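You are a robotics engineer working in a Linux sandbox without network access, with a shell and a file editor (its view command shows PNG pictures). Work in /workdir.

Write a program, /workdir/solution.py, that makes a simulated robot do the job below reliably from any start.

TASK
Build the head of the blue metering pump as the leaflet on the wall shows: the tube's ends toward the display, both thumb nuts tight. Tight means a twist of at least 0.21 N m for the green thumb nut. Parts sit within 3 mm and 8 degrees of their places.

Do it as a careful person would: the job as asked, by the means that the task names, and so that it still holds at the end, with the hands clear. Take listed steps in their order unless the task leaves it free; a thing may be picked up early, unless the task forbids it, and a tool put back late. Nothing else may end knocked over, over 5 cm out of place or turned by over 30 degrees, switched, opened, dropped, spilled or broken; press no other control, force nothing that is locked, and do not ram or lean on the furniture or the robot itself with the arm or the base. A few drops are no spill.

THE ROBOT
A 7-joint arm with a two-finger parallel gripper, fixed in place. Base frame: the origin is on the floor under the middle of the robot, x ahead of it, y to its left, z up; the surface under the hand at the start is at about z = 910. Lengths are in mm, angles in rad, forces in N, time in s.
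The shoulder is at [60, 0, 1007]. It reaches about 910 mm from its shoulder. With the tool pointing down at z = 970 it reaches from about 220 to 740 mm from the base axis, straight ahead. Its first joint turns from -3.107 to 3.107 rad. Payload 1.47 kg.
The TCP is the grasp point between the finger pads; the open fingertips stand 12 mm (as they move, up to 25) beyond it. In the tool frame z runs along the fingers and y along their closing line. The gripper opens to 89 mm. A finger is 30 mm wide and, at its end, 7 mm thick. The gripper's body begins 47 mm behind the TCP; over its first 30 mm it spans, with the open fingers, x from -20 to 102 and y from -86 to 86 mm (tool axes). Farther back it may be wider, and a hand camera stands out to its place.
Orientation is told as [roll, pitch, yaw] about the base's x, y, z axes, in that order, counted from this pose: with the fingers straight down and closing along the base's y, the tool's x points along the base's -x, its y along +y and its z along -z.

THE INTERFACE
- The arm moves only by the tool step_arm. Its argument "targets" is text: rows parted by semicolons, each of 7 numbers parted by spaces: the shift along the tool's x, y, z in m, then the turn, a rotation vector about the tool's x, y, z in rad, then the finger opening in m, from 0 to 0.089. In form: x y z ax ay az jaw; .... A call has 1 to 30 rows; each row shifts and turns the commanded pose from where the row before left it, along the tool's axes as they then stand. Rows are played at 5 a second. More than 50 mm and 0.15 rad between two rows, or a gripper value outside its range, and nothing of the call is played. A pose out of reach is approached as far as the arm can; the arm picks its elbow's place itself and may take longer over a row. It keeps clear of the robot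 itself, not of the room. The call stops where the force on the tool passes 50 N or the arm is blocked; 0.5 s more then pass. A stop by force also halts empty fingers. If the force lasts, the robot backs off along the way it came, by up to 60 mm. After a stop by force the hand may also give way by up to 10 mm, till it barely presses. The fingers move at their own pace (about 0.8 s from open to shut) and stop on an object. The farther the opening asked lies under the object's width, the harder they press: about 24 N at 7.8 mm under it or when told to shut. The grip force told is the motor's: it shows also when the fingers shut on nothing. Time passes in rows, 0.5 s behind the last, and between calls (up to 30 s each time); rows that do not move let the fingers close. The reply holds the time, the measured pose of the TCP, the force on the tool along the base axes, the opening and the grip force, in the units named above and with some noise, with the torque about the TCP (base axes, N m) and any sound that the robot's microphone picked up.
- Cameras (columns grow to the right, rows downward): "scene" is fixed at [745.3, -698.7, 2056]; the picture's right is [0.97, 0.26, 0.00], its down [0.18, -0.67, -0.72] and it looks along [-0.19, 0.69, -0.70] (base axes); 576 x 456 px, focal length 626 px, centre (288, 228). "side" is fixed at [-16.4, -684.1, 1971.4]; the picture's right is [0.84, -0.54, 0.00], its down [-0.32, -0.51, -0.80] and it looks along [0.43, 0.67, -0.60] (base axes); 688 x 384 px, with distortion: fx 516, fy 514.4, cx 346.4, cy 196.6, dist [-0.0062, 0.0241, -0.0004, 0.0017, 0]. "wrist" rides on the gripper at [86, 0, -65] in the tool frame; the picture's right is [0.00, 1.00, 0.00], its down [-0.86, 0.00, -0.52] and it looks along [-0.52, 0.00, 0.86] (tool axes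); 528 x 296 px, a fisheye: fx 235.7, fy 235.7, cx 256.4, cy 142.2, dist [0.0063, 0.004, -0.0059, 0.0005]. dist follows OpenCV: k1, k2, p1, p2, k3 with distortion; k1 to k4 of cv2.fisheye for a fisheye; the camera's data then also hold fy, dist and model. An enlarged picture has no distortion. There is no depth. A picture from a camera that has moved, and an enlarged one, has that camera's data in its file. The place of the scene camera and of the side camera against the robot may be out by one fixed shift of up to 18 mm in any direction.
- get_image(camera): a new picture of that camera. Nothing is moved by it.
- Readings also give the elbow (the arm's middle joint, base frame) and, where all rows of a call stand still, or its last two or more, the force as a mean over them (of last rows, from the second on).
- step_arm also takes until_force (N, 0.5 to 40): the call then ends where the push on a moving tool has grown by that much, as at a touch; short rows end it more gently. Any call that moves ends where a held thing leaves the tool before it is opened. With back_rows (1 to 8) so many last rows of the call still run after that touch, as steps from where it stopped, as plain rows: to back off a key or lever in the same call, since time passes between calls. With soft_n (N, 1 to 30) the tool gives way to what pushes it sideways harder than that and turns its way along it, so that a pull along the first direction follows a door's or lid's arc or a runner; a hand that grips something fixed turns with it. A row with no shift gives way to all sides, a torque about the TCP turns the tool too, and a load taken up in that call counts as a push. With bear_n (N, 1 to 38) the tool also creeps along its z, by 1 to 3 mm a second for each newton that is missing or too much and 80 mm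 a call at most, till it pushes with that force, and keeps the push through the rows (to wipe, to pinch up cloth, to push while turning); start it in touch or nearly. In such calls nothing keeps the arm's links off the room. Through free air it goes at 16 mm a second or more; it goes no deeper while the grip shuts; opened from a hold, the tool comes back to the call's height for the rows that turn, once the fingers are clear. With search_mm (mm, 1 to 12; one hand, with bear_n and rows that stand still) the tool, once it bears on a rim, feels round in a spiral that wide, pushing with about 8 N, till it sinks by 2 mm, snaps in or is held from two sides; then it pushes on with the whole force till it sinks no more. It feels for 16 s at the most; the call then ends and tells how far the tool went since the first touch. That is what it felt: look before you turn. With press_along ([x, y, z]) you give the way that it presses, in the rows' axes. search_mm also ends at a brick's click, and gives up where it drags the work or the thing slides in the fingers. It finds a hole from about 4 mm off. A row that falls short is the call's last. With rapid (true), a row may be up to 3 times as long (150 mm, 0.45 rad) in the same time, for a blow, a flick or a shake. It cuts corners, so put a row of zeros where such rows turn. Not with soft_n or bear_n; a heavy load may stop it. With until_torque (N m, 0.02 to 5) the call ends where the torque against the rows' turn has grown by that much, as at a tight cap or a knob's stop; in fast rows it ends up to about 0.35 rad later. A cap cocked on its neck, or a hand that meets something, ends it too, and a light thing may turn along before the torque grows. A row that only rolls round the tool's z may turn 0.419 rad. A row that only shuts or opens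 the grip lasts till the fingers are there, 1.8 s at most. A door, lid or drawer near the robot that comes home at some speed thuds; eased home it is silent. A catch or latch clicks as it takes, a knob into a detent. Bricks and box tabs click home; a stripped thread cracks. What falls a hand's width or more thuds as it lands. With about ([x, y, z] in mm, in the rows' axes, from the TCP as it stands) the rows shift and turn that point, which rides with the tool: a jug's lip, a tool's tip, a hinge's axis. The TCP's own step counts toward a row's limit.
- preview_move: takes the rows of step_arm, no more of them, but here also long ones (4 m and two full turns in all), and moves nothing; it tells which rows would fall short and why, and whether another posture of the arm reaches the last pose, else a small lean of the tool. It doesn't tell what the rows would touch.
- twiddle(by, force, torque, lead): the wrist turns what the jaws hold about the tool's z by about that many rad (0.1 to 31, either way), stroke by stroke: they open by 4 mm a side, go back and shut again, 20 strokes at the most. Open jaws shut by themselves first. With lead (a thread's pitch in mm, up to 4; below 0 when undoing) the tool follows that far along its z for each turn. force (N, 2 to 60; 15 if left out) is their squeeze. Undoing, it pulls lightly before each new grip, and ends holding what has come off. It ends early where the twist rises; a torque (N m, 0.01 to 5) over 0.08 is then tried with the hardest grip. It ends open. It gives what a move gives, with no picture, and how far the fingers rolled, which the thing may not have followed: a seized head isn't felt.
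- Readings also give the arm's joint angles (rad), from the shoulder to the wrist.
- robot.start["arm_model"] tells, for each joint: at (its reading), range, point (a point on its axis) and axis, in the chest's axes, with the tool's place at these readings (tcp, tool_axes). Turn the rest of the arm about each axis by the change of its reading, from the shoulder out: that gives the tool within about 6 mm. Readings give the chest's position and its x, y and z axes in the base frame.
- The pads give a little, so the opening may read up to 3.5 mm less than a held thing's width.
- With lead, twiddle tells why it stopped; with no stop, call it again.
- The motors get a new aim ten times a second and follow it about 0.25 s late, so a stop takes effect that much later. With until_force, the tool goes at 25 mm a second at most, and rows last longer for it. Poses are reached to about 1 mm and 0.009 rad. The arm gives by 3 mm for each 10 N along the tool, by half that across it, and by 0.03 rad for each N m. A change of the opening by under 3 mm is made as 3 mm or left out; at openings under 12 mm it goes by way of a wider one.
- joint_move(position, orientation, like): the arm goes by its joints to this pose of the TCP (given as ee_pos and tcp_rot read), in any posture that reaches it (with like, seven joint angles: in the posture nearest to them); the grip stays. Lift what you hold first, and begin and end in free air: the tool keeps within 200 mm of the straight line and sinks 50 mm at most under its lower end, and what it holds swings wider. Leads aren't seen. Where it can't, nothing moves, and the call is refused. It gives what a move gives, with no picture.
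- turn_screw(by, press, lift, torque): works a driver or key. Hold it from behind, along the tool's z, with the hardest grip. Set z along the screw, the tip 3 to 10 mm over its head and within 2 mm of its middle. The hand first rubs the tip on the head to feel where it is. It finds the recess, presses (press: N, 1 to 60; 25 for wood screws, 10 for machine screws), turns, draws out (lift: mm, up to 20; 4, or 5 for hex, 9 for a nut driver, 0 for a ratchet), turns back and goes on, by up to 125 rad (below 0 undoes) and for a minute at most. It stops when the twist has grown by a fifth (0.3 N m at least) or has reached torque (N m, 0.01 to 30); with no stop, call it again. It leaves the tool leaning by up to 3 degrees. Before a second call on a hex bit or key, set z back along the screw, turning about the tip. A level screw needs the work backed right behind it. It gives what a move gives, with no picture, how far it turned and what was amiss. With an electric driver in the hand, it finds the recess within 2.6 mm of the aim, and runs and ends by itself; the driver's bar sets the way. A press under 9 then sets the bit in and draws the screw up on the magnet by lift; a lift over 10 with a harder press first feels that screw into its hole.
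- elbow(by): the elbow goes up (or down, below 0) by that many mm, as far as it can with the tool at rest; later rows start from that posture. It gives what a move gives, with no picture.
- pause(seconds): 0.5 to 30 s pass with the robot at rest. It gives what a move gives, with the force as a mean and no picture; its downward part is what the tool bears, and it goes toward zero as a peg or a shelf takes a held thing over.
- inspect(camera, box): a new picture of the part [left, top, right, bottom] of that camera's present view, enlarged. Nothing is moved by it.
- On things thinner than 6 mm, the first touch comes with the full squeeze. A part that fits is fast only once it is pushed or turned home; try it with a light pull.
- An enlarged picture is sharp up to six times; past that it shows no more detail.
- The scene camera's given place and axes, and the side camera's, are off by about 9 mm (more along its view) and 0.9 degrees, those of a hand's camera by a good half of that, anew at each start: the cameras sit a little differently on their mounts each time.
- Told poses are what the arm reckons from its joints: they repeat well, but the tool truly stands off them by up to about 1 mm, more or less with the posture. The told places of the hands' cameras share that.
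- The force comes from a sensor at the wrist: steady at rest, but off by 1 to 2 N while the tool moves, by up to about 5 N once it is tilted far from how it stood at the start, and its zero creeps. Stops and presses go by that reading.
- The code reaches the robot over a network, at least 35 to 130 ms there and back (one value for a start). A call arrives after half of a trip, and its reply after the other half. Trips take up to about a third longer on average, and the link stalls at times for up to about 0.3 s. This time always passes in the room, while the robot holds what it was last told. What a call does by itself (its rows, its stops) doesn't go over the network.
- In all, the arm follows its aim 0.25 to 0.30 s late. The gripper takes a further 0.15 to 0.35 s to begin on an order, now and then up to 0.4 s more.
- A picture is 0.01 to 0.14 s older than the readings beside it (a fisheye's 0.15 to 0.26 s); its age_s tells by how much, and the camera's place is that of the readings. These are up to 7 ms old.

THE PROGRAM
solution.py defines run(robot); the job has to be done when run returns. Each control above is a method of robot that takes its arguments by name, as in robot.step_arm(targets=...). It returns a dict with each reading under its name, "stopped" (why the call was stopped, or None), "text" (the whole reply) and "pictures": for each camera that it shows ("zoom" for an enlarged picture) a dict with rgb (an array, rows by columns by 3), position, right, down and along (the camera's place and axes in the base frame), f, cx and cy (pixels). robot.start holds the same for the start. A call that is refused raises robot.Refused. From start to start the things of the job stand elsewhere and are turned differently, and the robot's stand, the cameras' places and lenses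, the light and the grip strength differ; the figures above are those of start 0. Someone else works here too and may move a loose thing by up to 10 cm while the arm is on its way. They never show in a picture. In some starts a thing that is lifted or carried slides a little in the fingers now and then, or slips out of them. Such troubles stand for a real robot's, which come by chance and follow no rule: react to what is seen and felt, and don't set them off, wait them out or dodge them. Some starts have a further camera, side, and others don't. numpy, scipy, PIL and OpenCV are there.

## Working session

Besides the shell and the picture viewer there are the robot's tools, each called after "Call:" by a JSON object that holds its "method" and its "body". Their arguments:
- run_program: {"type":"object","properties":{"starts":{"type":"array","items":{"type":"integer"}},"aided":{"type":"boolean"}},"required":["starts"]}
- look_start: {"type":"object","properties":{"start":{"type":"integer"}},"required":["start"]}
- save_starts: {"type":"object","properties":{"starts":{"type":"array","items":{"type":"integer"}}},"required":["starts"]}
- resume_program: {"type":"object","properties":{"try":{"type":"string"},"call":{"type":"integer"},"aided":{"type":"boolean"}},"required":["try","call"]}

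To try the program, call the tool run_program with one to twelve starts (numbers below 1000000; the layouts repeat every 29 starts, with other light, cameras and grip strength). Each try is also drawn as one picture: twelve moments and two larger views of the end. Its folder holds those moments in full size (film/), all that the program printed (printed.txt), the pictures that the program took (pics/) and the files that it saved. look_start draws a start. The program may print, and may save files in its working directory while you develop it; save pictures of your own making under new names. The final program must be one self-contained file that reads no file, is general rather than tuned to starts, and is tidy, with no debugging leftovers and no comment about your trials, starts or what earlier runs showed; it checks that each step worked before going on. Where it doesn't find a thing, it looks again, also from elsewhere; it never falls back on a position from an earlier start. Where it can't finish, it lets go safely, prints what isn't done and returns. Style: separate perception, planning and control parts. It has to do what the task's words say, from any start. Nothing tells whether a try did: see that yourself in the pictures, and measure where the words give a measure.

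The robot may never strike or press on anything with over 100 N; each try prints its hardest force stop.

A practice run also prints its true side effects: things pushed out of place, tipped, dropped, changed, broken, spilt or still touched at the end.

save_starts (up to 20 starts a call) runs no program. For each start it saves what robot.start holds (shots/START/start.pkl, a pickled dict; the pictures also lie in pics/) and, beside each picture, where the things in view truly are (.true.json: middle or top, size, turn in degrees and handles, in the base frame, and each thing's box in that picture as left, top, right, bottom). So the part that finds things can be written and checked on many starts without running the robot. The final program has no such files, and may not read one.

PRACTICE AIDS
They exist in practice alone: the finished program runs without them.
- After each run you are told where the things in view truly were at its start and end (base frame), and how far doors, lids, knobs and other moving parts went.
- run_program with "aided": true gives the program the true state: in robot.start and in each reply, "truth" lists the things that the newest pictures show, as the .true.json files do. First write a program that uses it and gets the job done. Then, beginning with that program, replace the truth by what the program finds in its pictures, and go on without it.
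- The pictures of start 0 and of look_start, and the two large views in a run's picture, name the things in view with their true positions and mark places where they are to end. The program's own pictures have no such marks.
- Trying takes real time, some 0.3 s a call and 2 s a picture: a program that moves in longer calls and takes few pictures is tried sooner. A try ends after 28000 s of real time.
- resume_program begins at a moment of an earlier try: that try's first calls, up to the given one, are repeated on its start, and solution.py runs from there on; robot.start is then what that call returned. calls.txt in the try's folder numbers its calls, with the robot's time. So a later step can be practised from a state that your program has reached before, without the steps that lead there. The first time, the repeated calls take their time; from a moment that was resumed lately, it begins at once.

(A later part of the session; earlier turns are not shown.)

Call:
{"method": "run_program", "body": {"starts": [116,117,118,119,120,121,122,123,124,125,126,127]}}

```text
start 116: the program ran to its end; ended at 1054 s after 529 calls; force stops 0; side effects: none; picture: runs/063_start116/film.png
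truly, at the start (base frame, mm): yellow pump rotor middle [412.0, 350.0, 924.0], turned 43.0 degrees; pump roller middle [457.0, 104.0, 919.0], turned -21.0 degrees; pump roller middle [312.0, 78.0, 919.0], turned -62.0 degrees; pump roller middle [274.0, 333.0, 919.0], turned 169.0 degrees; pump roller middle [547.0, 19.0, 919.0], turned 140.0 degrees; red tube cassette middle [458.0, 492.0, 925.0], turned 81.0 degrees; clear pump cover middle [635.0, 305.0, 931.0], turned -92.0 degrees; green thumb nut middle [368.0, 218.0, 918.0], turned -67.0 degrees; green thumb nut middle [390.0, 138.0, 918.0], turned -67.0 degrees
truly, at the end (base frame, mm): yellow pump rotor middle [516.0, 220.0, 992.0], turned 0.0 degrees; pump roller middle [537.0, 220.0, 997.0], turned -26.0 degrees; pump roller middle [516.0, 198.0, 997.0], turned -87.0 degrees; pump roller middle [274.0, 333.0, 919.0], turned 169.0 degrees; pump roller middle [516.0, 242.0, 997.0], turned 137.0 degrees; red tube cassette middle [516.0, 220.0, 993.0], turned -91.0 degrees; clear pump cover middle [516.0, 220.0, 1011.0], turned -90.0 degrees; green thumb nut middle [515.0, 167.0, 1022.0], turned -83.0 degrees; green thumb nut middle [515.0, 273.0, 1022.0], turned -81.0 degrees; metering pump middle [515.0, 220.0, 971.0], turned -90.0 degrees; cover rest middle [635.0, 305.0, 919.0], turned -92.0 degrees; medium measuring cylinder middle [750.0, 180.0, 1010.0], turned -90.0 degrees; kitchen scale tare button middle [714.0, 365.0, 929.0], slid to -0.0 (shut 0.0, open 2.0); leaflet middle [945.0, 335.0, 1285.0], turned -90.0 degrees; kitchen scale middle [800.0, 420.0, 919.0], turned -90.0 degrees; reagent bottle cap middle [900.0, 160.0, 1040.0], turned -98.0 degrees
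truly, parts that move: kitchen scale tare button slides from 0 (shut) to 2 (open) mm: -0 at the start, -0 to -0 on the way, -0 at the end; top wide drawer slides from 0 (shut) to 420 (open) mm: 0 at the start, 0 to 0 on the way, 0 at the end; middle wide drawer slides from 0 (shut) to 420 (open) mm: 0 at the start, 0 to 0 on the way, 0 at the end
roller: none was found | roller: none was found | The pump head is built.

start 117: the program ran to its end; ended at 1282 s after 657 calls; force stops 0; side effects: none; picture: runs/063_start117/film.png
truly, at the start (base frame, mm): yellow pump rotor middle [146.0, 487.0, 924.0], turned 25.0 degrees; pump roller middle [253.0, 541.0, 919.0], turned -35.0 degrees; pump roller middle [355.0, 319.0, 919.0], turned -131.0 degrees; pump roller middle [502.0, 268.0, 919.0], turned -103.0 degrees; pump roller middle [338.0, 257.0, 919.0], turned 52.0 degrees; red tube cassette middle [240.0, 334.0, 925.0], turned -130.0 degrees; clear pump cover middle [272.0, 666.0, 931.0], turned -65.0 degrees; green thumb nut middle [470.0, 196.0, 918.0], turned 86.0 degrees; green thumb nut middle [402.0, 560.0, 918.0], turned -25.0 degrees; dirty beaker middle [615.0, 276.0, 946.0], turned 15.0 degrees
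truly, at the end (base frame, mm): yellow pump rotor middle [350.0, 449.0, 992.0], turned 45.0 degrees; pump roller middle [334.0, 465.0, 997.0], turned -48.0 degrees; pump roller middle [365.0, 465.0, 997.0], turned -107.0 degrees; pump roller middle [365.0, 434.0, 997.0], turned -122.0 degrees; pump roller middle [334.0, 434.0, 997.0], turned 86.0 degrees; red tube cassette middle [350.0, 450.0, 993.0], turned -44.0 degrees; clear pump cover middle [350.0, 450.0, 1011.0], turned -45.0 degrees; green thumb nut middle [312.0, 487.0, 1022.0], turned 82.0 degrees; green thumb nut middle [387.0, 412.0, 1022.0], turned -22.0 degrees; metering pump middle [350.0, 449.0, 971.0], turned -45.0 degrees; medium measuring cylinder middle [544.0, 587.0, 1010.0], turned -45.0 degrees; cover rest middle [272.0, 666.0, 919.0], turned -65.0 degrees; kitchen scale tare button middle [388.0, 692.0, 929.0], slid to -0.0 (shut 0.0, open 2.0); leaflet middle [572.0, 834.0, 1285.0], turned -45.0 degrees; kitchen scale middle [410.0, 792.0, 919.0], turned -45.0 degrees; reagent bottle cap middle [664.0, 679.0, 1040.0], turned -53.0 degrees
truly, parts that move: kitchen scale tare button slides from 0 (shut) to 2 (open) mm: -0 at the start, -0 to -0 on the way, -0 at the end; top wide drawer slides from 0 (shut) to 420 (open) mm: 0 at the start, 0 to 0 on the way, 0 at the end
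rotor: it is no longer where it lay | roller: it slipped out of the fingers | cassette: it slipped out of the fingers | cassette: it has slid off beside its seat | The pump head is built.

start 118: the program ran to its end; ended at 906 s after 453 calls; force stops 0; side effects: none; picture: runs/063_start118/film.png
truly, at the start (base frame, mm): yellow pump rotor middle [9.0, 507.0, 924.0], turned 171.0 degrees; pump roller middle [435.0, 364.0, 919.0], turned -136.0 degrees; pump roller middle [143.0, 499.0, 919.0], turned -78.0 degrees; pump roller middle [258.0, 418.0, 919.0], turned -86.0 degrees; pump roller middle [175.0, 321.0, 919.0], turned 44.0 degrees; red tube cassette middle [67.0, 671.0, 925.0], turned -144.0 degrees; clear pump cover middle [193.0, 752.0, 931.0], turned -72.0 degrees; green thumb nut middle [247.0, 291.0, 918.0], turned -48.0 degrees; green thumb nut middle [139.0, 430.0, 918.0], turned 96.0 degrees; metering pump middle [244.0, 555.0, 971.0], turned -45.0 degrees
truly, at the end (base frame, mm): yellow pump rotor middle [244.0, 555.0, 992.0], turned -135.0 degrees; pump roller middle [259.0, 540.0, 997.0], turned -179.0 degrees; pump roller middle [259.0, 571.0, 997.0], turned -72.0 degrees; pump roller middle [228.0, 571.0, 997.0], turned -68.0 degrees; pump roller middle [228.0, 539.0, 997.0], turned 62.0 degrees; red tube cassette middle [245.0, 556.0, 993.0], turned -45.0 degrees; clear pump cover middle [244.0, 555.0, 1011.0], turned -45.0 degrees; green thumb nut middle [206.0, 593.0, 1022.0], turned -51.0 degrees; green thumb nut middle [281.0, 518.0, 1022.0], turned 64.0 degrees; metering pump middle [244.0, 555.0, 971.0], turned -45.0 degrees; cover rest middle [193.0, 752.0, 919.0], turned -72.0 degrees;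 medium measuring cylinder middle [438.0, 693.0, 1010.0], turned -45.0 degrees; kitchen scale tare button middle [282.0, 798.0, 929.0], slid to -0.0 (shut 0.0, open 2.0); leaflet middle [466.0, 940.0, 1285.0], turned -45.0 degrees; kitchen scale middle [304.0, 898.0, 919.0], turned -45.0 degrees; reagent bottle cap middle [559.0, 785.0, 1040.0], turned -53.0 degrees
truly, parts that move: kitchen scale tare button slides from 0 (shut) to 2 (open) mm: -0 at the start, -0 to -0 on the way, -0 at the end
The pump head is built.

start 119: the program ran to its end; ended at 1335 s after 691 calls; force stops 0; side effects: none; picture: runs/063_start119/film.png
truly, at the start (base frame, mm): yellow pump rotor middle [418.0, 147.0, 924.0], turned -87.0 degrees; pump roller middle [397.0, 350.0, 919.0], turned 157.0 degrees; pump roller middle [522.0, 140.0, 919.0], turned -159.0 degrees; pump roller middle [395.0, 50.0, 919.0], turned -176.0 degrees; pump roller middle [475.0, 381.0, 919.0], turned 134.0 degrees; red tube cassette middle [448.0, 482.0, 925.0], turned -28.0 degrees; clear pump cover middle [593.0, 453.0, 931.0], turned -97.0 degrees; green thumb nut middle [678.0, 117.0, 918.0], turned 9.0 degrees; green thumb nut middle [584.0, 155.0, 918.0], turned 141.0 degrees; dirty beaker middle [580.0, -40.0, 946.0], turned -30.0 degrees; metering pump middle [515.0, 270.0, 971.0], turned -90.0 degrees
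truly, at the end (base frame, mm): yellow pump rotor middle [515.0, 270.0, 992.0], turned -89.0 degrees; pump roller middle [515.0, 292.0, 997.0], turned 102.0 degrees; pump roller middle [537.0, 270.0, 997.0], turned -164.0 degrees; pump roller middle [493.0, 269.0, 997.0], turned 42.0 degrees; pump roller middle [515.0, 248.0, 997.0], turned 134.0 degrees; red tube cassette middle [516.0, 270.0, 993.0], turned -90.0 degrees; clear pump cover middle [515.0, 271.0, 1011.0], turned -90.0 degrees; green thumb nut middle [515.0, 323.0, 1022.0], turned -8.0 degrees; green thumb nut middle [515.0, 217.0, 1022.0], turned 128.0 degrees; metering pump middle [515.0, 270.0, 971.0], turned -90.0 degrees; cover rest middle [593.0, 453.0, 919.0], turned -97.0 degrees; medium measuring cylinder middle [750.0, 230.0, 1010.0], turned -90.0 degrees; kitchen scale tare button middle [714.0, 415.0, 929.0], slid to -0.0 (shut 0.0, open 2.0); leaflet middle [945.0, 385.0, 1285.0], turned -90.0 degrees; kitchen scale middle [800.0, 470.0, 919.0], turned -90.0 degrees; reagent bottle cap middle [900.0, 210.0, 1040.0], turned -98.0 degrees
truly, parts that move: kitchen scale tare button slides from 0 (shut) to 2 (open) mm: -0 at the start, -0 to -0 on the way, -0 at the end; top wide drawer slides from 0 (shut) to 420 (open) mm: 0 at the start, 0 to 0 on the way, 0 at the end; middle wide drawer slides from 0 (shut) to 420 (open) mm: 0 at the start, 0 to 0 on the way, 0 at the end
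roller: it slipped out of the fingers | roller: it slipped out of the fingers | roller: it lay badly, so it was first laid anew | roller: it lay badly, so it was first laid anew | roller: it lay badly, so it was first laid anew | The pump head is built.

start 120: the program ran to its end; ended at 942 s after 459 calls; force stops 0; side effects: none; picture: runs/063_start120/film.png
truly, at the start (base frame, mm): yellow pump rotor middle [308.0, 296.0, 924.0], turned 25.0 degrees; pump roller middle [289.0, 380.0, 919.0], turned 73.0 degrees; pump roller middle [379.0, 101.0, 919.0], turned 178.0 degrees; pump roller middle [494.0, -9.0, 919.0], turned -100.0 degrees; pump roller middle [366.0, 165.0, 919.0], turned -168.0 degrees; red tube cassette middle [398.0, 442.0, 925.0], turned 94.0 degrees; clear pump cover middle [570.0, 411.0, 931.0], turned -79.0 degrees; green thumb nut middle [584.0, 266.0, 918.0], turned -69.0 degrees; green thumb nut middle [364.0, -50.0, 918.0], turned 111.0 degrees; metering pump middle [465.0, 220.0, 971.0], turned -90.0 degrees
truly, at the end (base frame, mm): yellow pump rotor middle [465.0, 220.0, 992.0], turned 1.0 degrees; pump roller middle [466.0, 198.0, 997.0], turned 78.0 degrees; pump roller middle [465.0, 242.0, 997.0], turned 178.0 degrees; pump roller middle [443.0, 220.0, 997.0], turned -127.0 degrees; pump roller middle [487.0, 221.0, 997.0], turned 139.0 degrees; red tube cassette middle [466.0, 220.0, 993.0], turned -90.0 degrees; clear pump cover middle [465.0, 220.0, 1011.0], turned -90.0 degrees; green thumb nut middle [465.0, 167.0, 1022.0], turned -84.0 degrees; green thumb nut middle [465.0, 273.0, 1022.0], turned 93.0 degrees; metering pump middle [465.0, 220.0, 971.0], turned -90.0 degrees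; medium measuring cylinder middle [700.0, 180.0, 1010.0], turned -90.0 degrees; cover rest middle [570.0, 411.0, 919.0], turned -79.0 degrees; kitchen scale tare button middle [664.0, 365.0, 929.0], slid to -0.0 (shut 0.0, open 2.0); leaflet middle [895.0, 335.0, 1285.0], turned -90.0 degrees; kitchen scale middle [750.0, 420.0, 919.0], turned -90.0 degrees; reagent bottle cap middle [850.0, 160.0, 1040.0], turned -98.0 degrees
truly, parts that move: kitchen scale tare button slides from 0 (shut) to 2 (open) mm: -0 at the start, -0 to -0 on the way, -0 at the end; top wide drawer slides from 0 (shut) to 420 (open) mm: 0 at the start, 0 to 0 on the way, 0 at the end; middle wide drawer slides from 0 (shut) to 420 (open) mm: 0 at the start, 0 to 0 on the way, 0 at the end
The pump head is built.

start 121: the program ran to its end; ended at 1109 s after 550 calls; force stops 0; side effects: none; picture: runs/063_start121/film.png
truly, at the start (base frame, mm): yellow pump rotor middle [324.0, 462.0, 924.0], turned 113.0 degrees; pump roller middle [394.0, 355.0, 919.0], turned -143.0 degrees; pump roller middle [417.0, 53.0, 919.0], turned 3.0 degrees; pump roller middle [391.0, 261.0, 919.0], turned -3.0 degrees; pump roller middle [334.0, 225.0, 919.0], turned 166.0 degrees; red tube cassette middle [469.0, 468.0, 925.0], turned 33.0 degrees; clear pump cover middle [611.0, 444.0, 931.0], turned -96.0 degrees; green thumb nut middle [368.0, 123.0, 918.0], turned -28.0 degrees; green thumb nut middle [531.0, 123.0, 918.0], turned 90.0 degrees; dirty beaker middle [580.0, -40.0, 946.0], turned -30.0 degrees; metering pump middle [515.0, 270.0, 971.0], turned -90.0 degrees
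truly, at the end (base frame, mm): yellow pump rotor middle [515.0, 269.0, 992.0], turned 178.0 degrees; pump roller middle [516.0, 292.0, 997.0], turned 159.0 degrees; pump roller middle [515.0, 247.0, 997.0], turned 4.0 degrees; pump roller middle [537.0, 269.0, 997.0], turned 25.0 degrees; pump roller middle [494.0, 270.0, 997.0], turned 164.0 degrees; red tube cassette middle [516.0, 269.0, 993.0], turned -90.0 degrees; clear pump cover middle [514.0, 269.0, 1011.0], turned -90.0 degrees; green thumb nut middle [515.0, 323.0, 1022.0], turned -38.0 degrees; green thumb nut middle [515.0, 217.0, 1022.0], turned 75.0 degrees; metering pump middle [515.0, 270.0, 971.0], turned -90.0 degrees; cover rest middle [611.0, 444.0, 919.0], turned -96.0 degrees; medium measuring cylinder middle [750.0, 230.0, 1010.0], turned -90.0 degrees; kitchen scale tare button middle [714.0, 415.0, 929.0], slid to -0.0 (shut 0.0, open 2.0); leaflet middle [945.0, 385.0, 1285.0], turned -90.0 degrees; kitchen scale middle [800.0, 470.0, 919.0], turned -90.0 degrees; reagent bottle cap middle [900.0, 210.0, 1040.0], turned -98.0 degrees
truly, parts that move: kitchen scale tare button slides from 0 (shut) to 2 (open) mm: -0 at the start, -0 to -0 on the way, -0 at the end
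cover: the pump is not where it was | cover: the pump is not where it was | The pump head is built.

start 122: the program ran to its end; ended at 897 s after 453 calls; force stops 0; side effects: none; picture: runs/063_start122/film.png
truly, at the start (base frame, mm): yellow pump rotor middle [295.0, 271.0, 924.0], turned 84.0 degrees; pump roller middle [353.0, 205.0, 919.0], turned -10.0 degrees; pump roller middle [464.0, 10.0, 919.0], turned -142.0 degrees; pump roller middle [376.0, 247.0, 919.0], turned 69.0 degrees; pump roller middle [332.0, 85.0, 919.0], turned -104.0 degrees; red tube cassette middle [494.0, 395.0, 925.0], turned -115.0 degrees; clear pump cover middle [641.0, 264.0, 931.0], turned -92.0 degrees; green thumb nut middle [637.0, 39.0, 918.0], turned 68.0 degrees; green thumb nut middle [419.0, 98.0, 918.0], turned -111.0 degrees; metering pump middle [515.0, 170.0, 971.0], turned -90.0 degrees; cover rest middle [641.0, 264.0, 919.0], turned -92.0 degrees; kitchen scale tare button middle [714.0, 315.0, 929.0], slid to -0.0 (shut 0.0, open 2.0); medium measuring cylinder middle [750.0, 130.0, 1010.0], turned -90.0 degrees
truly, at the end (base frame, mm): yellow pump rotor middle [515.0, 170.0, 992.0], turned 91.0 degrees; pump roller middle [515.0, 192.0, 997.0], turned -12.0 degrees; pump roller middle [494.0, 170.0, 997.0], turned -108.0 degrees; pump roller middle [537.0, 170.0, 997.0], turned 102.0 degrees; pump roller middle [516.0, 148.0, 997.0], turned -76.0 degrees; red tube cassette middle [517.0, 170.0, 993.0], turned -90.0 degrees; clear pump cover middle [515.0, 170.0, 1011.0], turned -90.0 degrees; green thumb nut middle [515.0, 223.0, 1022.0], turned 48.0 degrees; green thumb nut middle [515.0, 117.0, 1022.0], turned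 -131.0 degrees; metering pump middle [515.0, 170.0, 971.0], turned -90.0 degrees; cover rest middle [641.0, 264.0, 919.0], turned -92.0 degrees; medium measuring cylinder middle [750.0, 130.0, 1010.0], turned -90.0 degrees; kitchen scale tare button middle [714.0, 315.0, 929.0], slid to -0.0 (shut 0.0, open 2.0); leaflet middle [945.0, 285.0, 1285.0], turned -90.0 degrees; kitchen scale middle [800.0, 370.0, 919.0], turned -90.0 degrees; reagent bottle cap middle [900.0, 110.0, 1040.0], turned -98.0 degrees
truly, parts that move: kitchen scale tare button slides from 0 (shut) to 2 (open) mm: -0 at the start, -0 to -0 on the way, -0 at the end
The pump head is built.

start 123: the program ran to its end; ended at 945 s after 454 calls; force stops 0; side effects: none; picture: runs/063_start123/film.png
truly, at the start (base frame, mm): yellow pump rotor middle [337.0, 422.0, 924.0], turned -147.0 degrees; pump roller middle [549.0, 82.0, 919.0], turned -166.0 degrees; pump roller middle [351.0, 113.0, 919.0], turned -87.0 degrees; pump roller middle [473.0, 137.0, 919.0], turned 104.0 degrees; pump roller middle [333.0, 152.0, 919.0], turned 137.0 degrees; red tube cassette middle [476.0, 461.0, 925.0], turned -96.0 degrees; clear pump cover middle [604.0, 438.0, 931.0], turned -77.0 degrees; green thumb nut middle [402.0, 281.0, 918.0], turned -59.0 degrees; green thumb nut middle [650.0, 217.0, 918.0], turned -106.0 degrees; metering pump middle [515.0, 270.0, 971.0], turned -90.0 degrees; dirty beaker middle [580.0, -40.0, 946.0], turned -30.0 degrees
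truly, at the end (base frame, mm): yellow pump rotor middle [516.0, 270.0, 992.0], turned -180.0 degrees; pump roller middle [516.0, 292.0, 997.0], turned -135.0 degrees; pump roller middle [516.0, 248.0, 997.0], turned -25.0 degrees; pump roller middle [537.0, 270.0, 997.0], turned 106.0 degrees; pump roller middle [494.0, 270.0, 997.0], turned 138.0 degrees; red tube cassette middle [516.0, 269.0, 993.0], turned -90.0 degrees; clear pump cover middle [516.0, 270.0, 1011.0], turned -90.0 degrees; green thumb nut middle [515.0, 217.0, 1022.0], turned -68.0 degrees; green thumb nut middle [515.0, 323.0, 1022.0], turned -123.0 degrees; metering pump middle [515.0, 270.0, 971.0], turned -90.0 degrees; cover rest middle [605.0, 438.0, 919.0], turned -77.0 degrees; medium measuring cylinder middle [750.0, 230.0, 1010.0], turned -90.0 degrees; kitchen scale tare button middle [714.0, 415.0, 929.0], slid to -0.0 (shut 0.0, open 2.0); leaflet middle [945.0, 385.0, 1285.0], turned -90.0 degrees; kitchen scale middle [800.0, 470.0, 919.0], turned -90.0 degrees; reagent bottle cap middle [900.0, 210.0, 1040.0], turned -98.0 degrees
truly, parts that move: kitchen scale tare button slides from 0 (shut) to 2 (open) mm: -0 at the start, -0 to -0 on the way, -0 at the end
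The pump head is built.

start 124: the program ran to its end; ended at 977 s after 491 calls; force stops 0; side effects: none; picture: runs/063_start124/film.png
truly, at the start (base frame, mm): yellow pump rotor middle [333.0, 249.0, 924.0], turned 72.0 degrees; pump roller middle [330.0, 136.0, 919.0], turned -150.0 degrees; pump roller middle [460.0, 52.0, 919.0], turned -143.0 degrees; pump roller middle [351.0, 178.0, 919.0], turned 173.0 degrees; pump roller middle [548.0, 18.0, 919.0], turned -65.0 degrees; red tube cassette middle [473.0, 427.0, 925.0], turned 10.0 degrees; clear pump cover middle [614.0, 354.0, 931.0], turned -108.0 degrees; green thumb nut middle [611.0, -8.0, 918.0], turned 45.0 degrees; green thumb nut middle [392.0, 116.0, 918.0], turned -168.0 degrees
truly, at the end (base frame, mm): yellow pump rotor middle [515.0, 170.0, 992.0], turned 89.0 degrees; pump roller middle [515.0, 148.0, 997.0], turned -151.0 degrees; pump roller middle [537.0, 169.0, 997.0], turned -140.0 degrees; pump roller middle [493.0, 170.0, 997.0], turned 172.0 degrees; pump roller middle [515.0, 191.0, 997.0], turned -67.0 degrees; red tube cassette middle [516.0, 170.0, 993.0], turned -90.0 degrees; clear pump cover middle [516.0, 169.0, 1011.0], turned -90.0 degrees; green thumb nut middle [515.0, 223.0, 1022.0], turned 38.0 degrees; green thumb nut middle [515.0, 117.0, 1022.0], turned 180.0 degrees; metering pump middle [515.0, 170.0, 971.0], turned -90.0 degrees; cover rest middle [614.0, 354.0, 919.0], turned -108.0 degrees; medium measuring cylinder middle [750.0, 130.0, 1010.0], turned -90.0 degrees; kitchen scale tare button middle [714.0, 315.0, 929.0], slid to -0.0 (shut 0.0, open 2.0); leaflet middle [945.0, 285.0, 1285.0], turned -90.0 degrees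; kitchen scale middle [800.0, 370.0, 919.0], turned -90.0 degrees; reagent bottle cap middle [900.0, 110.0, 1040.0], turned -98.0 degrees
truly, parts that move: kitchen scale tare button slides from 0 (shut) to 2 (open) mm: -0 at the start, -0 to -0 on the way, -0 at the end
roller: it is no longer where it lay | The pump head is built.

start 125: the program ran to its end; ended at 1278 s after 630 calls; force stops 0; side effects: none; picture: runs/063_start125/film.png
truly, at the start (base frame, mm): yellow pump rotor middle [302.0, 310.0, 924.0], turned 98.0 degrees; pump roller middle [382.0, -96.0, 919.0], turned -11.0 degrees; pump roller middle [316.0, 6.0, 919.0], turned 180.0 degrees; pump roller middle [403.0, 192.0, 919.0], turned -141.0 degrees; pump roller middle [357.0, 67.0, 919.0], turned -172.0 degrees; red tube cassette middle [462.0, 312.0, 925.0], turned -149.0 degrees; clear pump cover middle [594.0, 346.0, 931.0], turned -93.0 degrees; green thumb nut middle [368.0, -155.0, 918.0], turned 120.0 degrees; green thumb nut middle [334.0, -48.0, 918.0], turned 154.0 degrees; dirty beaker middle [580.0, -190.0, 946.0], turned -30.0 degrees; metering pump middle [515.0, 120.0, 971.0], turned -90.0 degrees
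truly, at the end (base frame, mm): yellow pump rotor middle [515.0, 120.0, 992.0], turned 91.0 degrees; pump roller middle [493.0, 120.0, 997.0], turned -16.0 degrees; pump roller middle [515.0, 142.0, 997.0], turned 149.0 degrees; pump roller middle [515.0, 98.0, 997.0], turned -123.0 degrees; pump roller middle [537.0, 120.0, 997.0], turned -169.0 degrees; red tube cassette middle [516.0, 121.0, 993.0], turned -90.0 degrees; clear pump cover middle [516.0, 121.0, 1011.0], turned -90.0 degrees; green thumb nut middle [515.0, 173.0, 1022.0], turned 116.0 degrees; green thumb nut middle [515.0, 67.0, 1022.0], turned 143.0 degrees; metering pump middle [515.0, 120.0, 971.0], turned -90.0 degrees; medium measuring cylinder middle [750.0, 80.0, 1010.0], turned -90.0 degrees; cover rest middle [594.0, 346.0, 919.0], turned -93.0 degrees; kitchen scale tare button middle [714.0, 265.0, 929.0], slid to -0.0 (shut 0.0, open 2.0); leaflet middle [945.0, 235.0, 1285.0], turned -90.0 degrees; kitchen scale middle [800.0, 320.0, 919.0], turned -90.0 degrees; reagent bottle cap middle [900.0, 60.0, 1040.0], turned -98.0 degrees
truly, parts that move: kitchen scale tare button slides from 0 (shut) to 2 (open) mm: -0 at the start, -0 to -0 on the way, -0 at the end
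rotor: it is not seen at its seat | roller: it slipped out of the fingers | roller: it lay badly, so it was first laid anew | roller: it lay badly, so it was first laid anew | The pump head is built.

start 126: the program ran to its end; ended at 1103 s after 537 calls; force stops 0; side effects: none; picture: runs/063_start126/film.png
truly, at the start (base frame, mm): yellow pump rotor middle [236.0, 372.0, 924.0], turned 145.0 degrees; pump roller middle [484.0, 58.0, 919.0], turned 71.0 degrees; pump roller middle [340.0, 88.0, 919.0], turned 92.0 degrees; pump roller middle [369.0, -42.0, 919.0], turned -126.0 degrees; pump roller middle [291.0, 97.0, 919.0], turned 170.0 degrees; red tube cassette middle [371.0, 359.0, 925.0], turned 22.0 degrees; clear pump cover middle [523.0, 383.0, 931.0], turned -90.0 degrees; green thumb nut middle [586.0, 138.0, 918.0], turned -11.0 degrees; green thumb nut middle [292.0, 189.0, 918.0], turned 176.0 degrees; metering pump middle [465.0, 170.0, 971.0], turned -90.0 degrees; cover rest middle [523.0, 383.0, 919.0], turned -90.0 degrees; kitchen scale tare button middle [664.0, 315.0, 929.0], slid to -0.0 (shut 0.0, open 2.0); medium measuring cylinder middle [700.0, 130.0, 1010.0], turned -90.0 degrees; kitchen scale middle [750.0, 370.0, 919.0], turned -90.0 degrees
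truly, at the end (base frame, mm): yellow pump rotor middle [464.0, 169.0, 992.0], turned 178.0 degrees; pump roller middle [486.0, 168.0, 997.0], turned 66.0 degrees; pump roller middle [465.0, 191.0, 997.0], turned -178.0 degrees; pump roller middle [464.0, 147.0, 997.0], turned -131.0 degrees; pump roller middle [442.0, 169.0, 997.0], turned 172.0 degrees; red tube cassette middle [465.0, 169.0, 993.0], turned -91.0 degrees; clear pump cover middle [464.0, 168.0, 1011.0], turned -91.0 degrees; green thumb nut middle [462.0, 115.0, 1022.0], turned -32.0 degrees; green thumb nut middle [465.0, 221.0, 1022.0], turned 160.0 degrees; metering pump middle [464.0, 168.0, 971.0], turned -91.0 degrees; medium measuring cylinder middle [700.0, 130.0, 1010.0], turned -90.0 degrees; cover rest middle [523.0, 383.0, 919.0], turned -90.0 degrees; kitchen scale tare button middle [664.0, 315.0, 929.0], slid to -0.0 (shut 0.0, open 2.0); leaflet middle [895.0, 285.0, 1285.0], turned -90.0 degrees; kitchen scale middle [750.0, 370.0, 919.0], turned -90.0 degrees; reagent bottle cap middle [850.0, 110.0, 1040.0], turned -98.0 degrees
truly, parts that move: kitchen scale tare button slides from 0 (shut) to 2 (open) mm: -0 at the start, -0 to -0 on the way, -0 at the end
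thumb nut: it is no longer where it lay | thumb nut: it is not seen at its seat | The pump head is built.

start 127: the program ran to its end; ended at 1052 s after 528 calls; force stops 0; side effects: none; picture: runs/063_start127/film.png
truly, at the start (base frame, mm): yellow pump rotor middle [318.0, 333.0, 924.0], turned -162.0 degrees; pump roller middle [363.0, 94.0, 919.0], turned -23.0 degrees; pump roller middle [394.0, 145.0, 919.0], turned -21.0 degrees; pump roller middle [454.0, 102.0, 919.0], turned -55.0 degrees; pump roller middle [480.0, -18.0, 919.0], turned -19.0 degrees; red tube cassette middle [463.0, 389.0, 925.0], turned 83.0 degrees; clear pump cover middle [611.0, 436.0, 931.0], turned -94.0 degrees; green thumb nut middle [505.0, 100.0, 918.0], turned 22.0 degrees; green thumb nut middle [409.0, -3.0, 918.0], turned -66.0 degrees; metering pump middle [515.0, 220.0, 971.0], turned -90.0 degrees; dirty beaker middle [580.0, -90.0, 946.0], turned -30.0 degrees; medium measuring cylinder middle [750.0, 180.0, 1010.0], turned -90.0 degrees
truly, at the end (base frame, mm): yellow pump rotor middle [515.0, 219.0, 992.0], turned 179.0 degrees; pump roller middle [494.0, 220.0, 997.0], turned -19.0 degrees; pump roller middle [516.0, 242.0, 997.0], turned 45.0 degrees; pump roller middle [537.0, 219.0, 997.0], turned -54.0 degrees; pump roller middle [515.0, 197.0, 997.0], turned -13.0 degrees; red tube cassette middle [516.0, 220.0, 993.0], turned -90.0 degrees; clear pump cover middle [515.0, 221.0, 1011.0], turned -91.0 degrees; green thumb nut middle [515.0, 167.0, 1022.0], turned 13.0 degrees; green thumb nut middle [515.0, 273.0, 1022.0], turned -74.0 degrees; metering pump middle [515.0, 220.0, 971.0], turned -90.0 degrees; medium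 measuring cylinder middle [750.0, 180.0, 1010.0], turned -90.0 degrees; cover rest middle [611.0, 436.0, 919.0], turned -94.0 degrees; kitchen scale tare button middle [714.0, 365.0, 929.0], slid to -0.0 (shut 0.0, open 2.0); leaflet middle [945.0, 335.0, 1285.0], turned -90.0 degrees; kitchen scale middle [800.0, 420.0, 919.0], turned -90.0 degrees; reagent bottle cap middle [900.0, 160.0, 1040.0], turned -98.0 degrees
truly, parts that move: kitchen scale tare button slides from 0 (shut) to 2 (open) mm: -0 at the start, -0 to -0 on the way, -0 at the end
rotor: it is no longer where it lay | rotor: it is not seen at its seat | The pump head is built.
```

```bash
cd /workdir/runs; grep -v "twists\|until_torque" 063_start116/log.txt | cut -c1-420 | grep -v "refine: \|fit: \|identify\|find_in_hand" | head -50
```

```text
#1 t=0 survey  at [184.0 345.5 1226.8 y-0 l-0]
  #37 calibrate: mount=[-0.21 -2.22  2.7   0.01  0.11  0.07]
  #37 map_bench: pump [516.0 218.6 977.8 y-0 l-0] cov[635.3 304.5 931.0 y88 l0]; cas[459.7 489.9 924.9 y81 l-0]; rot[413.4 349.5 923.7 y43 l0]; thu[369.2 217.3 917.8 y0 l0]; thu[391.4 137.0 917.8 y0 l-0]; rol[547.9 17.4 918.8 y0 l-0]; rol[459.0 103.1 918.8 y0 l-0]; rol[313.6 77.0 918.8 y0 l-0]
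#37 t=39.1 install rotor at [490.5 207.7 1126.4 y-45 l-0]
  #37 plan_transfer: hand=[413.4 349.5 933.5 y-47 l0] roll=-0.00 wind=1.55 slack=187 room=15.0 seat=[516.0 218.6 1001.6 y-90 l-0]
#44 t=72.6 insert rotor at [413.7 350.2 934.0 y-48 l0]
#54 t=88.5 install roller at [515.7 218.6 1073.8 y-90 l-0]
  #54 plan_transfer: hand=[458.0 99.4 943.9 y-105 l9] roll=0.00 wind=1.06 slack=279 room=14.3 seat=[537.3 215.3 1021.7 y-105 l9]
#61 t=100.9 insert roller at [457.2 100.1 944.5 y-105 l8]
#71 t=116.8 install roller at [536.0 214.8 1083.7 y-105 l9]
  #71 plan_transfer: hand=[547.9 17.4 943.1 y-90 l0] roll=0.00 wind=1.54 slack=191 room=15.0 seat=[516.0 240.5 1020.7 y-90 l-0]
#78 t=129.6 insert roller at [547.2 17.9 943.3 y-90 l0]
#88 t=146.4 install roller at [516.0 240.9 1083.3 y-90 l0]
  #88 plan_transfer: hand=[316.3 79.7 943.8 y45 l9] roll=-0.00 wind=-2.66 slack=346 room=15.0 seat=[495.4 222.4 1021.8 y75 l9]
#96 t=164.0 insert roller at [314.6 79.7 944.5 y45 l9]
#106 t=179.3 install roller at [495.3 222.8 1085.1 y75 l9]
roller: none was found
#106 t=179.3 let_go  at [495.3 222.8 1085.1 y75 l9]
#107 t=181.5 survey  at [494.7 221.9 1210.0 y75 l9]
  #142 calibrate: mount=[-0.12 -1.76  2.17  0.09  0.12  0.05]
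  #142 map_bench: pump [516.0 218.6 978.3 y-0 l-0] cov[635.1 304.1 931.4 y88 l0]; cas[460.0 490.1 925.3 y81 l0]; thu[369.1 217.2 918.2 y-0 l-0]; thu[391.0 136.6 918.2 y0 l0]
#142 t=219.5 install roller at [493.5 207.5 1123.3 y-46 l0]
  #142 find_stray: None
roller: none was found
#142 t=219.5 let_go  at [493.5 207.5 1123.3 y-46 l0]
#143 t=251.4 survey  at [493.7 207.6 1210.2 y-46 l0]
  #178 calibrate: mount=[-0.9  -1.93  3.45  0.21  0.17  0.09]
  #178 map_bench: pump [516.5 218.8 976.4 y-0 l-0] cov[636.1 304.6 929.6 y88 l-0]; cas[460.2 490.8 923.4 y81 l-0]; thu[391.1 137.1 916.3 y-0 l-0]; thu[369.3 217.3 916.3 y0 l0]
#178 t=289.2 install roller at [493.1 207.5 1123.1 y-46 l0]
  #178 find_stray: [494.96 219.64 995.39] tilt=0
  #179 t=320.6 elbo  STOP=None  [492.8, 207.6, 1122.9] w=88.8 F=[-0.1, 0.2, -0.2]
  #179 plan_transfer: hand=[487.0 219.7 1019.7 y180 l0] roll=0.00 wind=-0.48 slack=162 room=4.3 seat=[512.5 203.8 1019.7 y120 l0]
#186 t=335.2 insert roller at [486.2 220.2 1019.7 y180 l-0]
#196 t=349.4 install cassette at [512.0 204.0 1081.5 y120 l0]
  #196 plan_transfer: hand=[455.6 428.2 945.2 y81 l-0] roll=0.00 wind=-2.55 slack=102 room=15.0 seat=[510.8 281.9 1013.0 y-90 l-0]
#203 t=362.0 insert cassette at [454.6 428.7 945.4 y81 l-0]
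  #211 t=381.3 step until_force=5 STOP=stopped in row 17: the force on the tool changed by as much as was ask  [510.6, 283.3, 1037.9] w=34.0 F=[0.1, -0.7, 0.4]
  #212 t=388.0 step bear_n=6 search_mm=3 STOP=stopped in row 2: it sank and bears again, or is held from two sides  [511.1, 282.6, 1013.5] w=34.0 F=[0.0, -0.6, 0.4]
  #213 t=389.4 step soft_n=1.5 STOP=None  [511.2, 282.7, 1013.5] w=34.0 F=[0.1, -0.4, -0.1]
#217 t=393.4 install cover at [510.7 283.1 1085.3 y-90 l1]
  #218 t=395.1 elbo  STOP=None  [511.4, 282.3, 1085.2] w=41.5 F=[0.5, -0.4, -0.2]
  #218 plan_transfer: hand=[637.0 328.6 945.6 y-92 l0] roll=0.00 wind=1.01 slack=25 room=13.5 seat=[516.1 243.6 1025.4 y-90 l-0]
#225 t=408.6 insert cover at [636.3 328.5 945.8 y-92 l-0]
#235 t=424.2 install thumb nut at [516.2 244.1 1067.6 y-90 l1]
  #235 plan_transfer: hand=[369.3 217.3 937.5 y-120 l-0] roll=-0.00 wind=0.43 slack=292 room=13.7 seat=[516.3 165.8 1041.6 y-120 l-0]
#242 t=438.2 insert thumb nut at [368.0 217.0 937.5 y-120 l-0]
  #249 t=451.2 step until_force=5 STOP=stopped in row 12: the force on the tool changed by as much as was ask  [514.9, 165.6, 1047.4] w=27.6 F=[0.6, 0.2, 0.3]
#252 t=453.9 tighten thumb nut at [514.7 165.5 1077.9 y-120 l0]
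#380 t=730.7 install thumb nut at [515.7 166.4 1077.7 y-127 l-0]
  #380 plan_transfer: hand=[387.4 138.1 938.3 y165 l9] roll=-0.00 wind=-0.66 slack=340 room=15.0 seat=[511.9 272.5 1042.6 y165 l9]
```

```bash
cd /workdir; cat src/44_pump.py src/46_bench.py
```

```text
# ==================================================================================================
# Perception: the pump
# ==================================================================================================

def blueness(rgb):
    return np.log((rgb[..., 2] + 8) / (rgb[..., 0] + 8))


def spot_pump(view, height):
    """Middles of the blue things within reach that are about as large as the pump."""
    grid = Grid((*SHOULDER[:2], height - 18), 800, 4.0)
    image, seen = view.from_above(grid)
    blue = seen & (blueness(image) > np.median(blueness(view.rgb)) + 0.35)
    blue = cv2.morphologyEx(blue.astype(np.uint8), cv2.MORPH_CLOSE, np.ones((11, 11)))
    spots = []
    for contour in cv2.findContours(blue, cv2.RETR_EXTERNAL, cv2.CHAIN_APPROX_SIMPLE)[0]:
        (column, row), sides, _ = cv2.minAreaRect(contour)
        spot = grid.place(row, column) + (0, 0, 18)
        if 100 < grid.pitch * max(sides) < 300 and 250 < np.linalg.norm(spot - SHOULDER) < 700:
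            spots.append((np.prod(sides), spot))
    return [spot for _, spot in sorted(spots, key=lambda entry: -entry[0])]


def find_plate(view, around, radius, fitted):
    """The pose of the pump's top plate near a point, up to half a turn; None if it is not there."""
    trials = [frame(around, yaw) for yaw in np.arange(0, PI, 0.05)]
    index, shift = match(view, [placed(PLATE, trial) for trial in trials], radius)
    guess = shift @ trials[index]
    clear = view.behind(part.moved(guess @ frame(yaw=yaw)) for part in fitted for yaw in (0, PI))
    pose, agreement = fit([clear], PLATE, guess, (5, 5, 10, 1e-3, 1e-3, 0.05), (5, 2, 1))
    shown = view.sees(apply(pose, PLATE[:, :3])).mean()
    return pose if agreement > 0.6 and shown > 0.5 else None


def calibrate(views, pump, fitted):
    """From many views of the plate: how the camera really sits on the hand, and the pump's pose."""
    plates = [(view, find_plate(view, pump[:3, 3], 25, fitted)) for view in views]
    edges = [Edges(view, PLATE, plate @ frame(yaw=0 if plate[:3, 0] @ pump[:3, 0] > 0 else PI), 1.0)
             for view, plate in plates if plate is not None]
    if len(edges) < 5:
        raise Setback("the pump's plate was seen too seldom")

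    def errors(change):
        plate, mount = pump @ nudge(change[6:]), nudge(change[:6])
        return np.concatenate([each.errors(plate, mount) for each in edges])

    change, doubt = np.zeros(12), (4, 4, 4, 0.01, 0.01, 0.01, 9, 9, 9, 2e-4, 2e-4, 0.02)
    for spread in (8.0, 2.0, 0.7):
        change = adjust(errors, change, doubt, spread)
    if np.median(np.abs(errors(change))) > 0.8:
        raise Setback("the views of the pump do not agree")
    return nudge(change[:6]), pump @ nudge(change[6:])


def face_the_display(views, pump):
    """The pump's pose with its display toward -x, judged by the long side that was seen best."""
    face = np.array([[(-HOUSING[0], y, z) for y in range(-65, 66, 2)] for z in range(-50, -2, 2)])
    sights = []
    for view, pose in product(views, (pump, pump @ frame(yaw=PI))):
        points = apply(pose, face.reshape(-1, 3))
        eye = apply(inverse(pose), view.eye) - face.mean(axis=(0, 1))
        if view.sees(points).mean() > 0.9:
            blue = blueness(view.sample(view.project(points).reshape(*face.shape[:2], 2)))
            panel = (blue[:12] < np.percentile(blue, 85) - 0.25).mean()
            sights.append((-eye[0] / np.linalg.norm(eye), panel, pose))
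    slant, panel, pose = max(sights, key=lambda sight: sight[0], default=(0, 0, None))
    if slant < 0.1 or 0.15 < panel < 0.4:
        raise Setback("the pump's display was not made out")
    return pose if panel >= 0.4 else pose @ frame(yaw=PI)


def find_seated(views, pump, seat, height):
    """The part for this seat (pump's frame), if most views show it at that height over the seat."""
    expected = seat.moved(raised(pump, height))
    sights = [refine([view], expected, level_doubt(seat, 0.7, 0.03), reaches=(1.5, 0.8))
              for view in views]
    turns = [yaw_of(inverse(expected.pose) @ part.pose) for part, agreement in sights
             if agreement > 0.5 and gap(part.pose, expected.pose) < 2.5]
    if 2 * len(turns) <= len(views):
        return None
    return Part(seat.kind, seat.pose @ frame(yaw=np.median(turns)))


# ==================================================================================================
# Perception: the bench
# ==================================================================================================

def mosaic(views, grid):
    """The colour that most views give each cell, as a multiple of the bench's own colour."""
    middle = np.linalg.norm(grid.points - grid.middle, axis=2) < 260
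    layers = []
    for view in views:
        image, seen = view.from_above(grid)
        own = np.median(image[seen & middle], axis=0)
        layers.append(np.where(seen[..., None], (image + 3) / (own + 3), np.inf))
    count = np.isfinite(layers).sum(axis=0, keepdims=True)
    colours = np.take_along_axis(np.sort(layers, axis=0), np.maximum(count - 1, 0) // 2, axis=0)[0]
    return np.where(count[0] > 0, colours, 0.01)


def sweep(views, grid, heights):
    """For each height over the grid: how well the views agree on an edge there, from 0 to 1."""
    floor = Grid(grid.middle, 2 * grid.half, grid.pitch)
    floors = []
    for view in views:
        image, seen = view.from_above(floor)
        seen = ndimage.binary_erosion(seen, iterations=4)
        floors.append(np.dstack([np.log(image.mean(axis=2) + 5), seen]).astype(np.float32))
    for height in heights:
        total, power, count = 0, 0, 0
        for view, image in zip(views, floors):
            stretch = 1 / (1 - height / (view.eye[2] - grid.middle[2]))
            shift = (view.eye + stretch * (grid.corner - view.eye) - floor.corner)[:2] / grid.pitch
            layer = cv2.warpAffine(image, np.column_stack([stretch * np.eye(2), shift]),
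                                   (grid.size, grid.size),
                                   flags=cv2.INTER_LINEAR | cv2.WARP_INVERSE_MAP)
            grey, seen = cv2.GaussianBlur(layer[..., 0], (0, 0), 0.8), layer[..., 1] > 0.99
            slope = np.array([cv2.Sobel(grey, -1, 1, 0), cv2.Sobel(grey, -1, 0, 1)])
            slope *= seen / (cv2.magnitude(*slope) + 0.12)
            total, power, count = total + slope, power + slope ** 2, count + seen
        pairs = (total ** 2 - power).sum(axis=0) / np.maximum(count * (count - 1), 20)
        yield cv2.GaussianBlur(pairs, (0, 0), 2.5)


def identify(views, kind, spot, radius):
    """The way of lying near a spot that the three best views agree with most, and how well."""
    body = apply(spot, kind.solid)
    views = sorted(views, key=lambda view: np.linalg.norm(view.eye - spot[:3, 3])
                   - 2000 * view.sees(body).mean())
    rated = []
    for lie in kind.lies:
        part, _ = locate(views[0], Part(kind, spot @ lie, spot[2, 3]), radius)
        agreements = [refine([view], part, level_doubt(part, 1.5, 0.03))[1] for view in views[:3]]
        rated.append((part, np.mean(agreements)))
    return max(rated, key=lambda entry: entry[1] - 0.08 * entry[0].toppled)


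def patches(mask, grid, kind):
    """(row, column) of the mask's patches that are of a kind's size; small ones may touch."""
    mask = cv2.morphologyEx(mask.astype(np.uint8), cv2.MORPH_CLOSE, np.ones((3, 3)))
    contours = cv2.findContours(mask, cv2.RETR_EXTERNAL, cv2.CHAIN_APPROX_SIMPLE)[0]
    if kind.drums:
        depth = ndimage.distance_transform_edt(cv2.drawContours(mask, contours, -1, 1, cv2.FILLED))
        depth = grid.pitch * ndimage.gaussian_filter(depth, 1.0)
        peaks = depth == ndimage.maximum_filter(depth, 9)
        return np.argwhere(peaks & (depth > 4.5) & (depth < kind.radius + 4))
    rectangles = [cv2.minAreaRect(contour) for contour in contours]
    sizes = [grid.pitch * (np.sort(sides)[::-1] + 1) for _, sides, _ in rectangles]
    return [middle[::-1] for (middle, _, _), size in zip(rectangles, sizes)
            if (size > 0.6 * np.array(kind.size)).all() and size[0] < 1.3 * kind.size[0] + 15]


def spot_parts(views, grid, colours, pump, fitted):
    """The parts that lie on the bench, by colour, size and outline; the surest of too many."""
    light, bench = colours.mean(axis=2), pump[2, 3] - PLATE_HEIGHT
    parts = []
    for kind in sorted(KINDS, key=lambda kind: -kind.radius):
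        mask = kind.shows(light, *np.moveaxis(colours / light[..., None], 2, 0))
        spots = [frame((*grid.place(*cell)[:2], bench)) for cell in patches(mask, grid, kind)]
        sights = [identify(views, kind, spot, 4 + 0.35 * kind.radius) for spot in spots]
        for part, agreement in sorted(sights, key=lambda sight: -sight[1]):
            sure = agreement > (0.73 if part.toppled else 0.6)
            apart = all(other.distance_to(part.middle) > 4 for other in parts)
            if sure and apart and gap(part.pose, pump) > 65 and missing(kind, fitted + parts):
                parts.append(part)
    return parts


def find_stray(views, pump, fitted, seat):
    """A part for this seat that has dropped onto the plate or the part under the seat, or None."""
    twins = [part.moved(pump) for part in fitted if part.kind is seat.kind]
    views = [view.behind(twins) for view in views]
    spots = product((-45, -15, 15, 45), (-54, -18, 18, 54), (0, seat.pose[2, 3]))
    part, agreement = max((identify(views, seat.kind, pump @ frame(spot), 19) for spot in spots),
                          key=lambda entry: entry[1])
    return part if agreement > 0.6 else None


def find_askew(views, pump, seat):
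    """A large part for this seat that has dropped onto the pump and rests there anyhow, or None."""
    views = sorted(views, key=lambda view: -view.sees(apply(pump, PUMP_SOLID)).mean())[:7]
    above = min(views, key=lambda view: gap(view.pose, pump))
    middle = apply(pump, seat.middle)
    part = Part(seat.kind, frame(-middle) @ pump @ seat.pose, pump[2, 3])
    rises = np.arange(0, seat.kind.entry - seat.pose[2, 3] + 1, 12)
    yaws = np.arange(-0.8, 0.8, max(2.2 / seat.kind.radius, 0.05))
    sights = []
    for lean, roll in product(np.linspace(-0.4, 0.4, 5), repeat=2):
        trials = [part.moved(frame(middle + (0, 0, rise), 0, lean, roll) @ frame(yaw=yaw))
                  for rise, yaw in product(rises, yaws)]
        index, shift = match(above, [trial.outline(above.eye) for trial in trials], 65)
        sights.append(refine_freely(views, trials[index].moved(shift)))
    part, agreement = max(sights, key=lambda sight: sight[1])
    return part if agreement > 0.55 else None


def find_again(view, part):
    """Finds a loose part from close by, also if it was moved a little or rests on something."""
    if part.askew:
        return refine_freely([view], part)
    found, agreement = identify([view], part.kind, part.spot, 30)
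    if agreement < 0.7 and not part.kind.drums:
        propped, better = refine_freely([view], found)
        if better > agreement + 0.15:
            return propped, better
    return found, agreement


def plain_cells(colours):
    """The cells that have the bench's own colour, in light or in shadow."""
    light = colours.mean(axis=2)
    return (np.abs(colours / light[..., None] - 1).max(axis=2) < 0.06) & (abs(light - 0.9) < 0.45)


def bare_top(colours):
    """The largest patch of plain cells."""
    labels, _ = ndimage.label(ndimage.binary_opening(plain_cells(colours), iterations=4))
    return labels == np.bincount(labels[labels > 0]).argmax()


def find_clearings(grid, colours):
    """Spots of the bench not far from the pump, each as x, y and the free radius round it."""
    free = grid.pitch * ndimage.distance_transform_edt(bare_top(colours))
    near = np.linalg.norm(grid.points - grid.middle, axis=2) < 280
    return np.dstack([grid.points[..., :2], free])[::15, ::15][(near & (free > 40))[::15, ::15]]


def find_clutter(views, grid, colours, pump, parts):
    """Points that fill what else stands on the bench, and the walls round it."""
    bench, plain = pump[2, 3] - PLATE_HEIGHT, plain_cells(colours)

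    # Glass shows little, so a faint edge counts where the thing also has a foot to stand on.
    needed = np.where(plain, 0.37, 0.17)
    heights = np.arange(8, 240, 4.0)
    floor = Grid((*grid.middle[:2], bench), grid.half, grid.pitch)
    scores = np.array(list(sweep(views, floor, heights)))
    peaks = (scores > needed) & (scores >= ndimage.maximum_filter1d(scores, 5, axis=0))
    tops = (peaks * heights[:, None, None]).max(axis=0)

    known = np.zeros(tops.shape, np.uint8)
    for solid in (apply(pump, 1.18 * PUMP_SOLID), *[part.solid for part in parts]):
        cv2.fillConvexPoly(known, cv2.convexHull(grid.cells(solid)), 1)
    room = np.vstack([np.argwhere(bare_top(colours))[:, ::-1], grid.cells([np.zeros(3)])])
    room = cv2.convexHull(room.astype(np.int32))
    inside = cv2.fillConvexPoly(np.zeros_like(known), room, 1) > 0
    tops[ndimage.binary_dilation(known, iterations=6) | ~inside] = 0
    tops[(tops < 30) & (plain | ndimage.binary_dilation(known, iterations=14))] = 0     # shadows
    tops = ndimage.grey_opening(tops, size=2)
    patches, _ = ndimage.label(tops > 10, np.ones((3, 3)))
    tops[np.bincount(patches.ravel())[patches] < 12] = 0

    tops = ndimage.maximum_filter(tops, size=3)[::2, ::2]
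    things = np.column_stack([grid.points[::2, ::2, :2][tops > 10], bench + 3 + tops[tops > 10]])
    corners = [grid.place(row, column)[:2] for column, row in [*room[:, 0], room[0, 0]]]
    walls = np.vstack([np.linspace(a, b, int(np.linalg.norm(b - a) / 12) + 1, endpoint=False)
                       for a, b in zip(corners, corners[1:])])
    walls = np.column_stack([walls, np.full(len(walls), bench + 450)])
    return extrude(things, bench), extrude(walls, bench)


@dataclass
class Scene:
    pump: np.ndarray
    fitted: list            # parts at their seats, in the pump's frame
    loose: list
    clearings: np.ndarray
    clutter: np.ndarray
    walls: np.ndarray

    @property
    def bench(self):
        return self.pump[2, 3] - PLATE_HEIGHT

    def things(self, but=None):
        """Points that fill everything on the bench, but for one loose part."""
        parts = [*self.loose, *[part.moved(self.pump) for part in self.fitted]]
        return np.vstack([apply(self.pump, PUMP_SOLID), self.clutter,
                          *[part.solid for part in parts if part is not but]])

    def obstacles(self, level, but=None):
        """The things and walls that stand up over a level."""
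        points = np.vstack([self.things(but), self.walls])
        return points[points[:, 2] > level + 1]


def map_bench(views, pump, fitted):
    bench = pump[2, 3] - PLATE_HEIGHT
    views = [view.behind(pump=pump) for view in views]
    grid = Grid((*pump[:2, 3], bench + 18), 440, 2.0)
    colours = mosaic(views, grid)
    loose = spot_parts(views, grid, colours, pump, fitted)
    return Scene(pump, fitted, loose, find_clearings(grid, colours),
                 *find_clutter(views, grid, colours, pump, loose))
```

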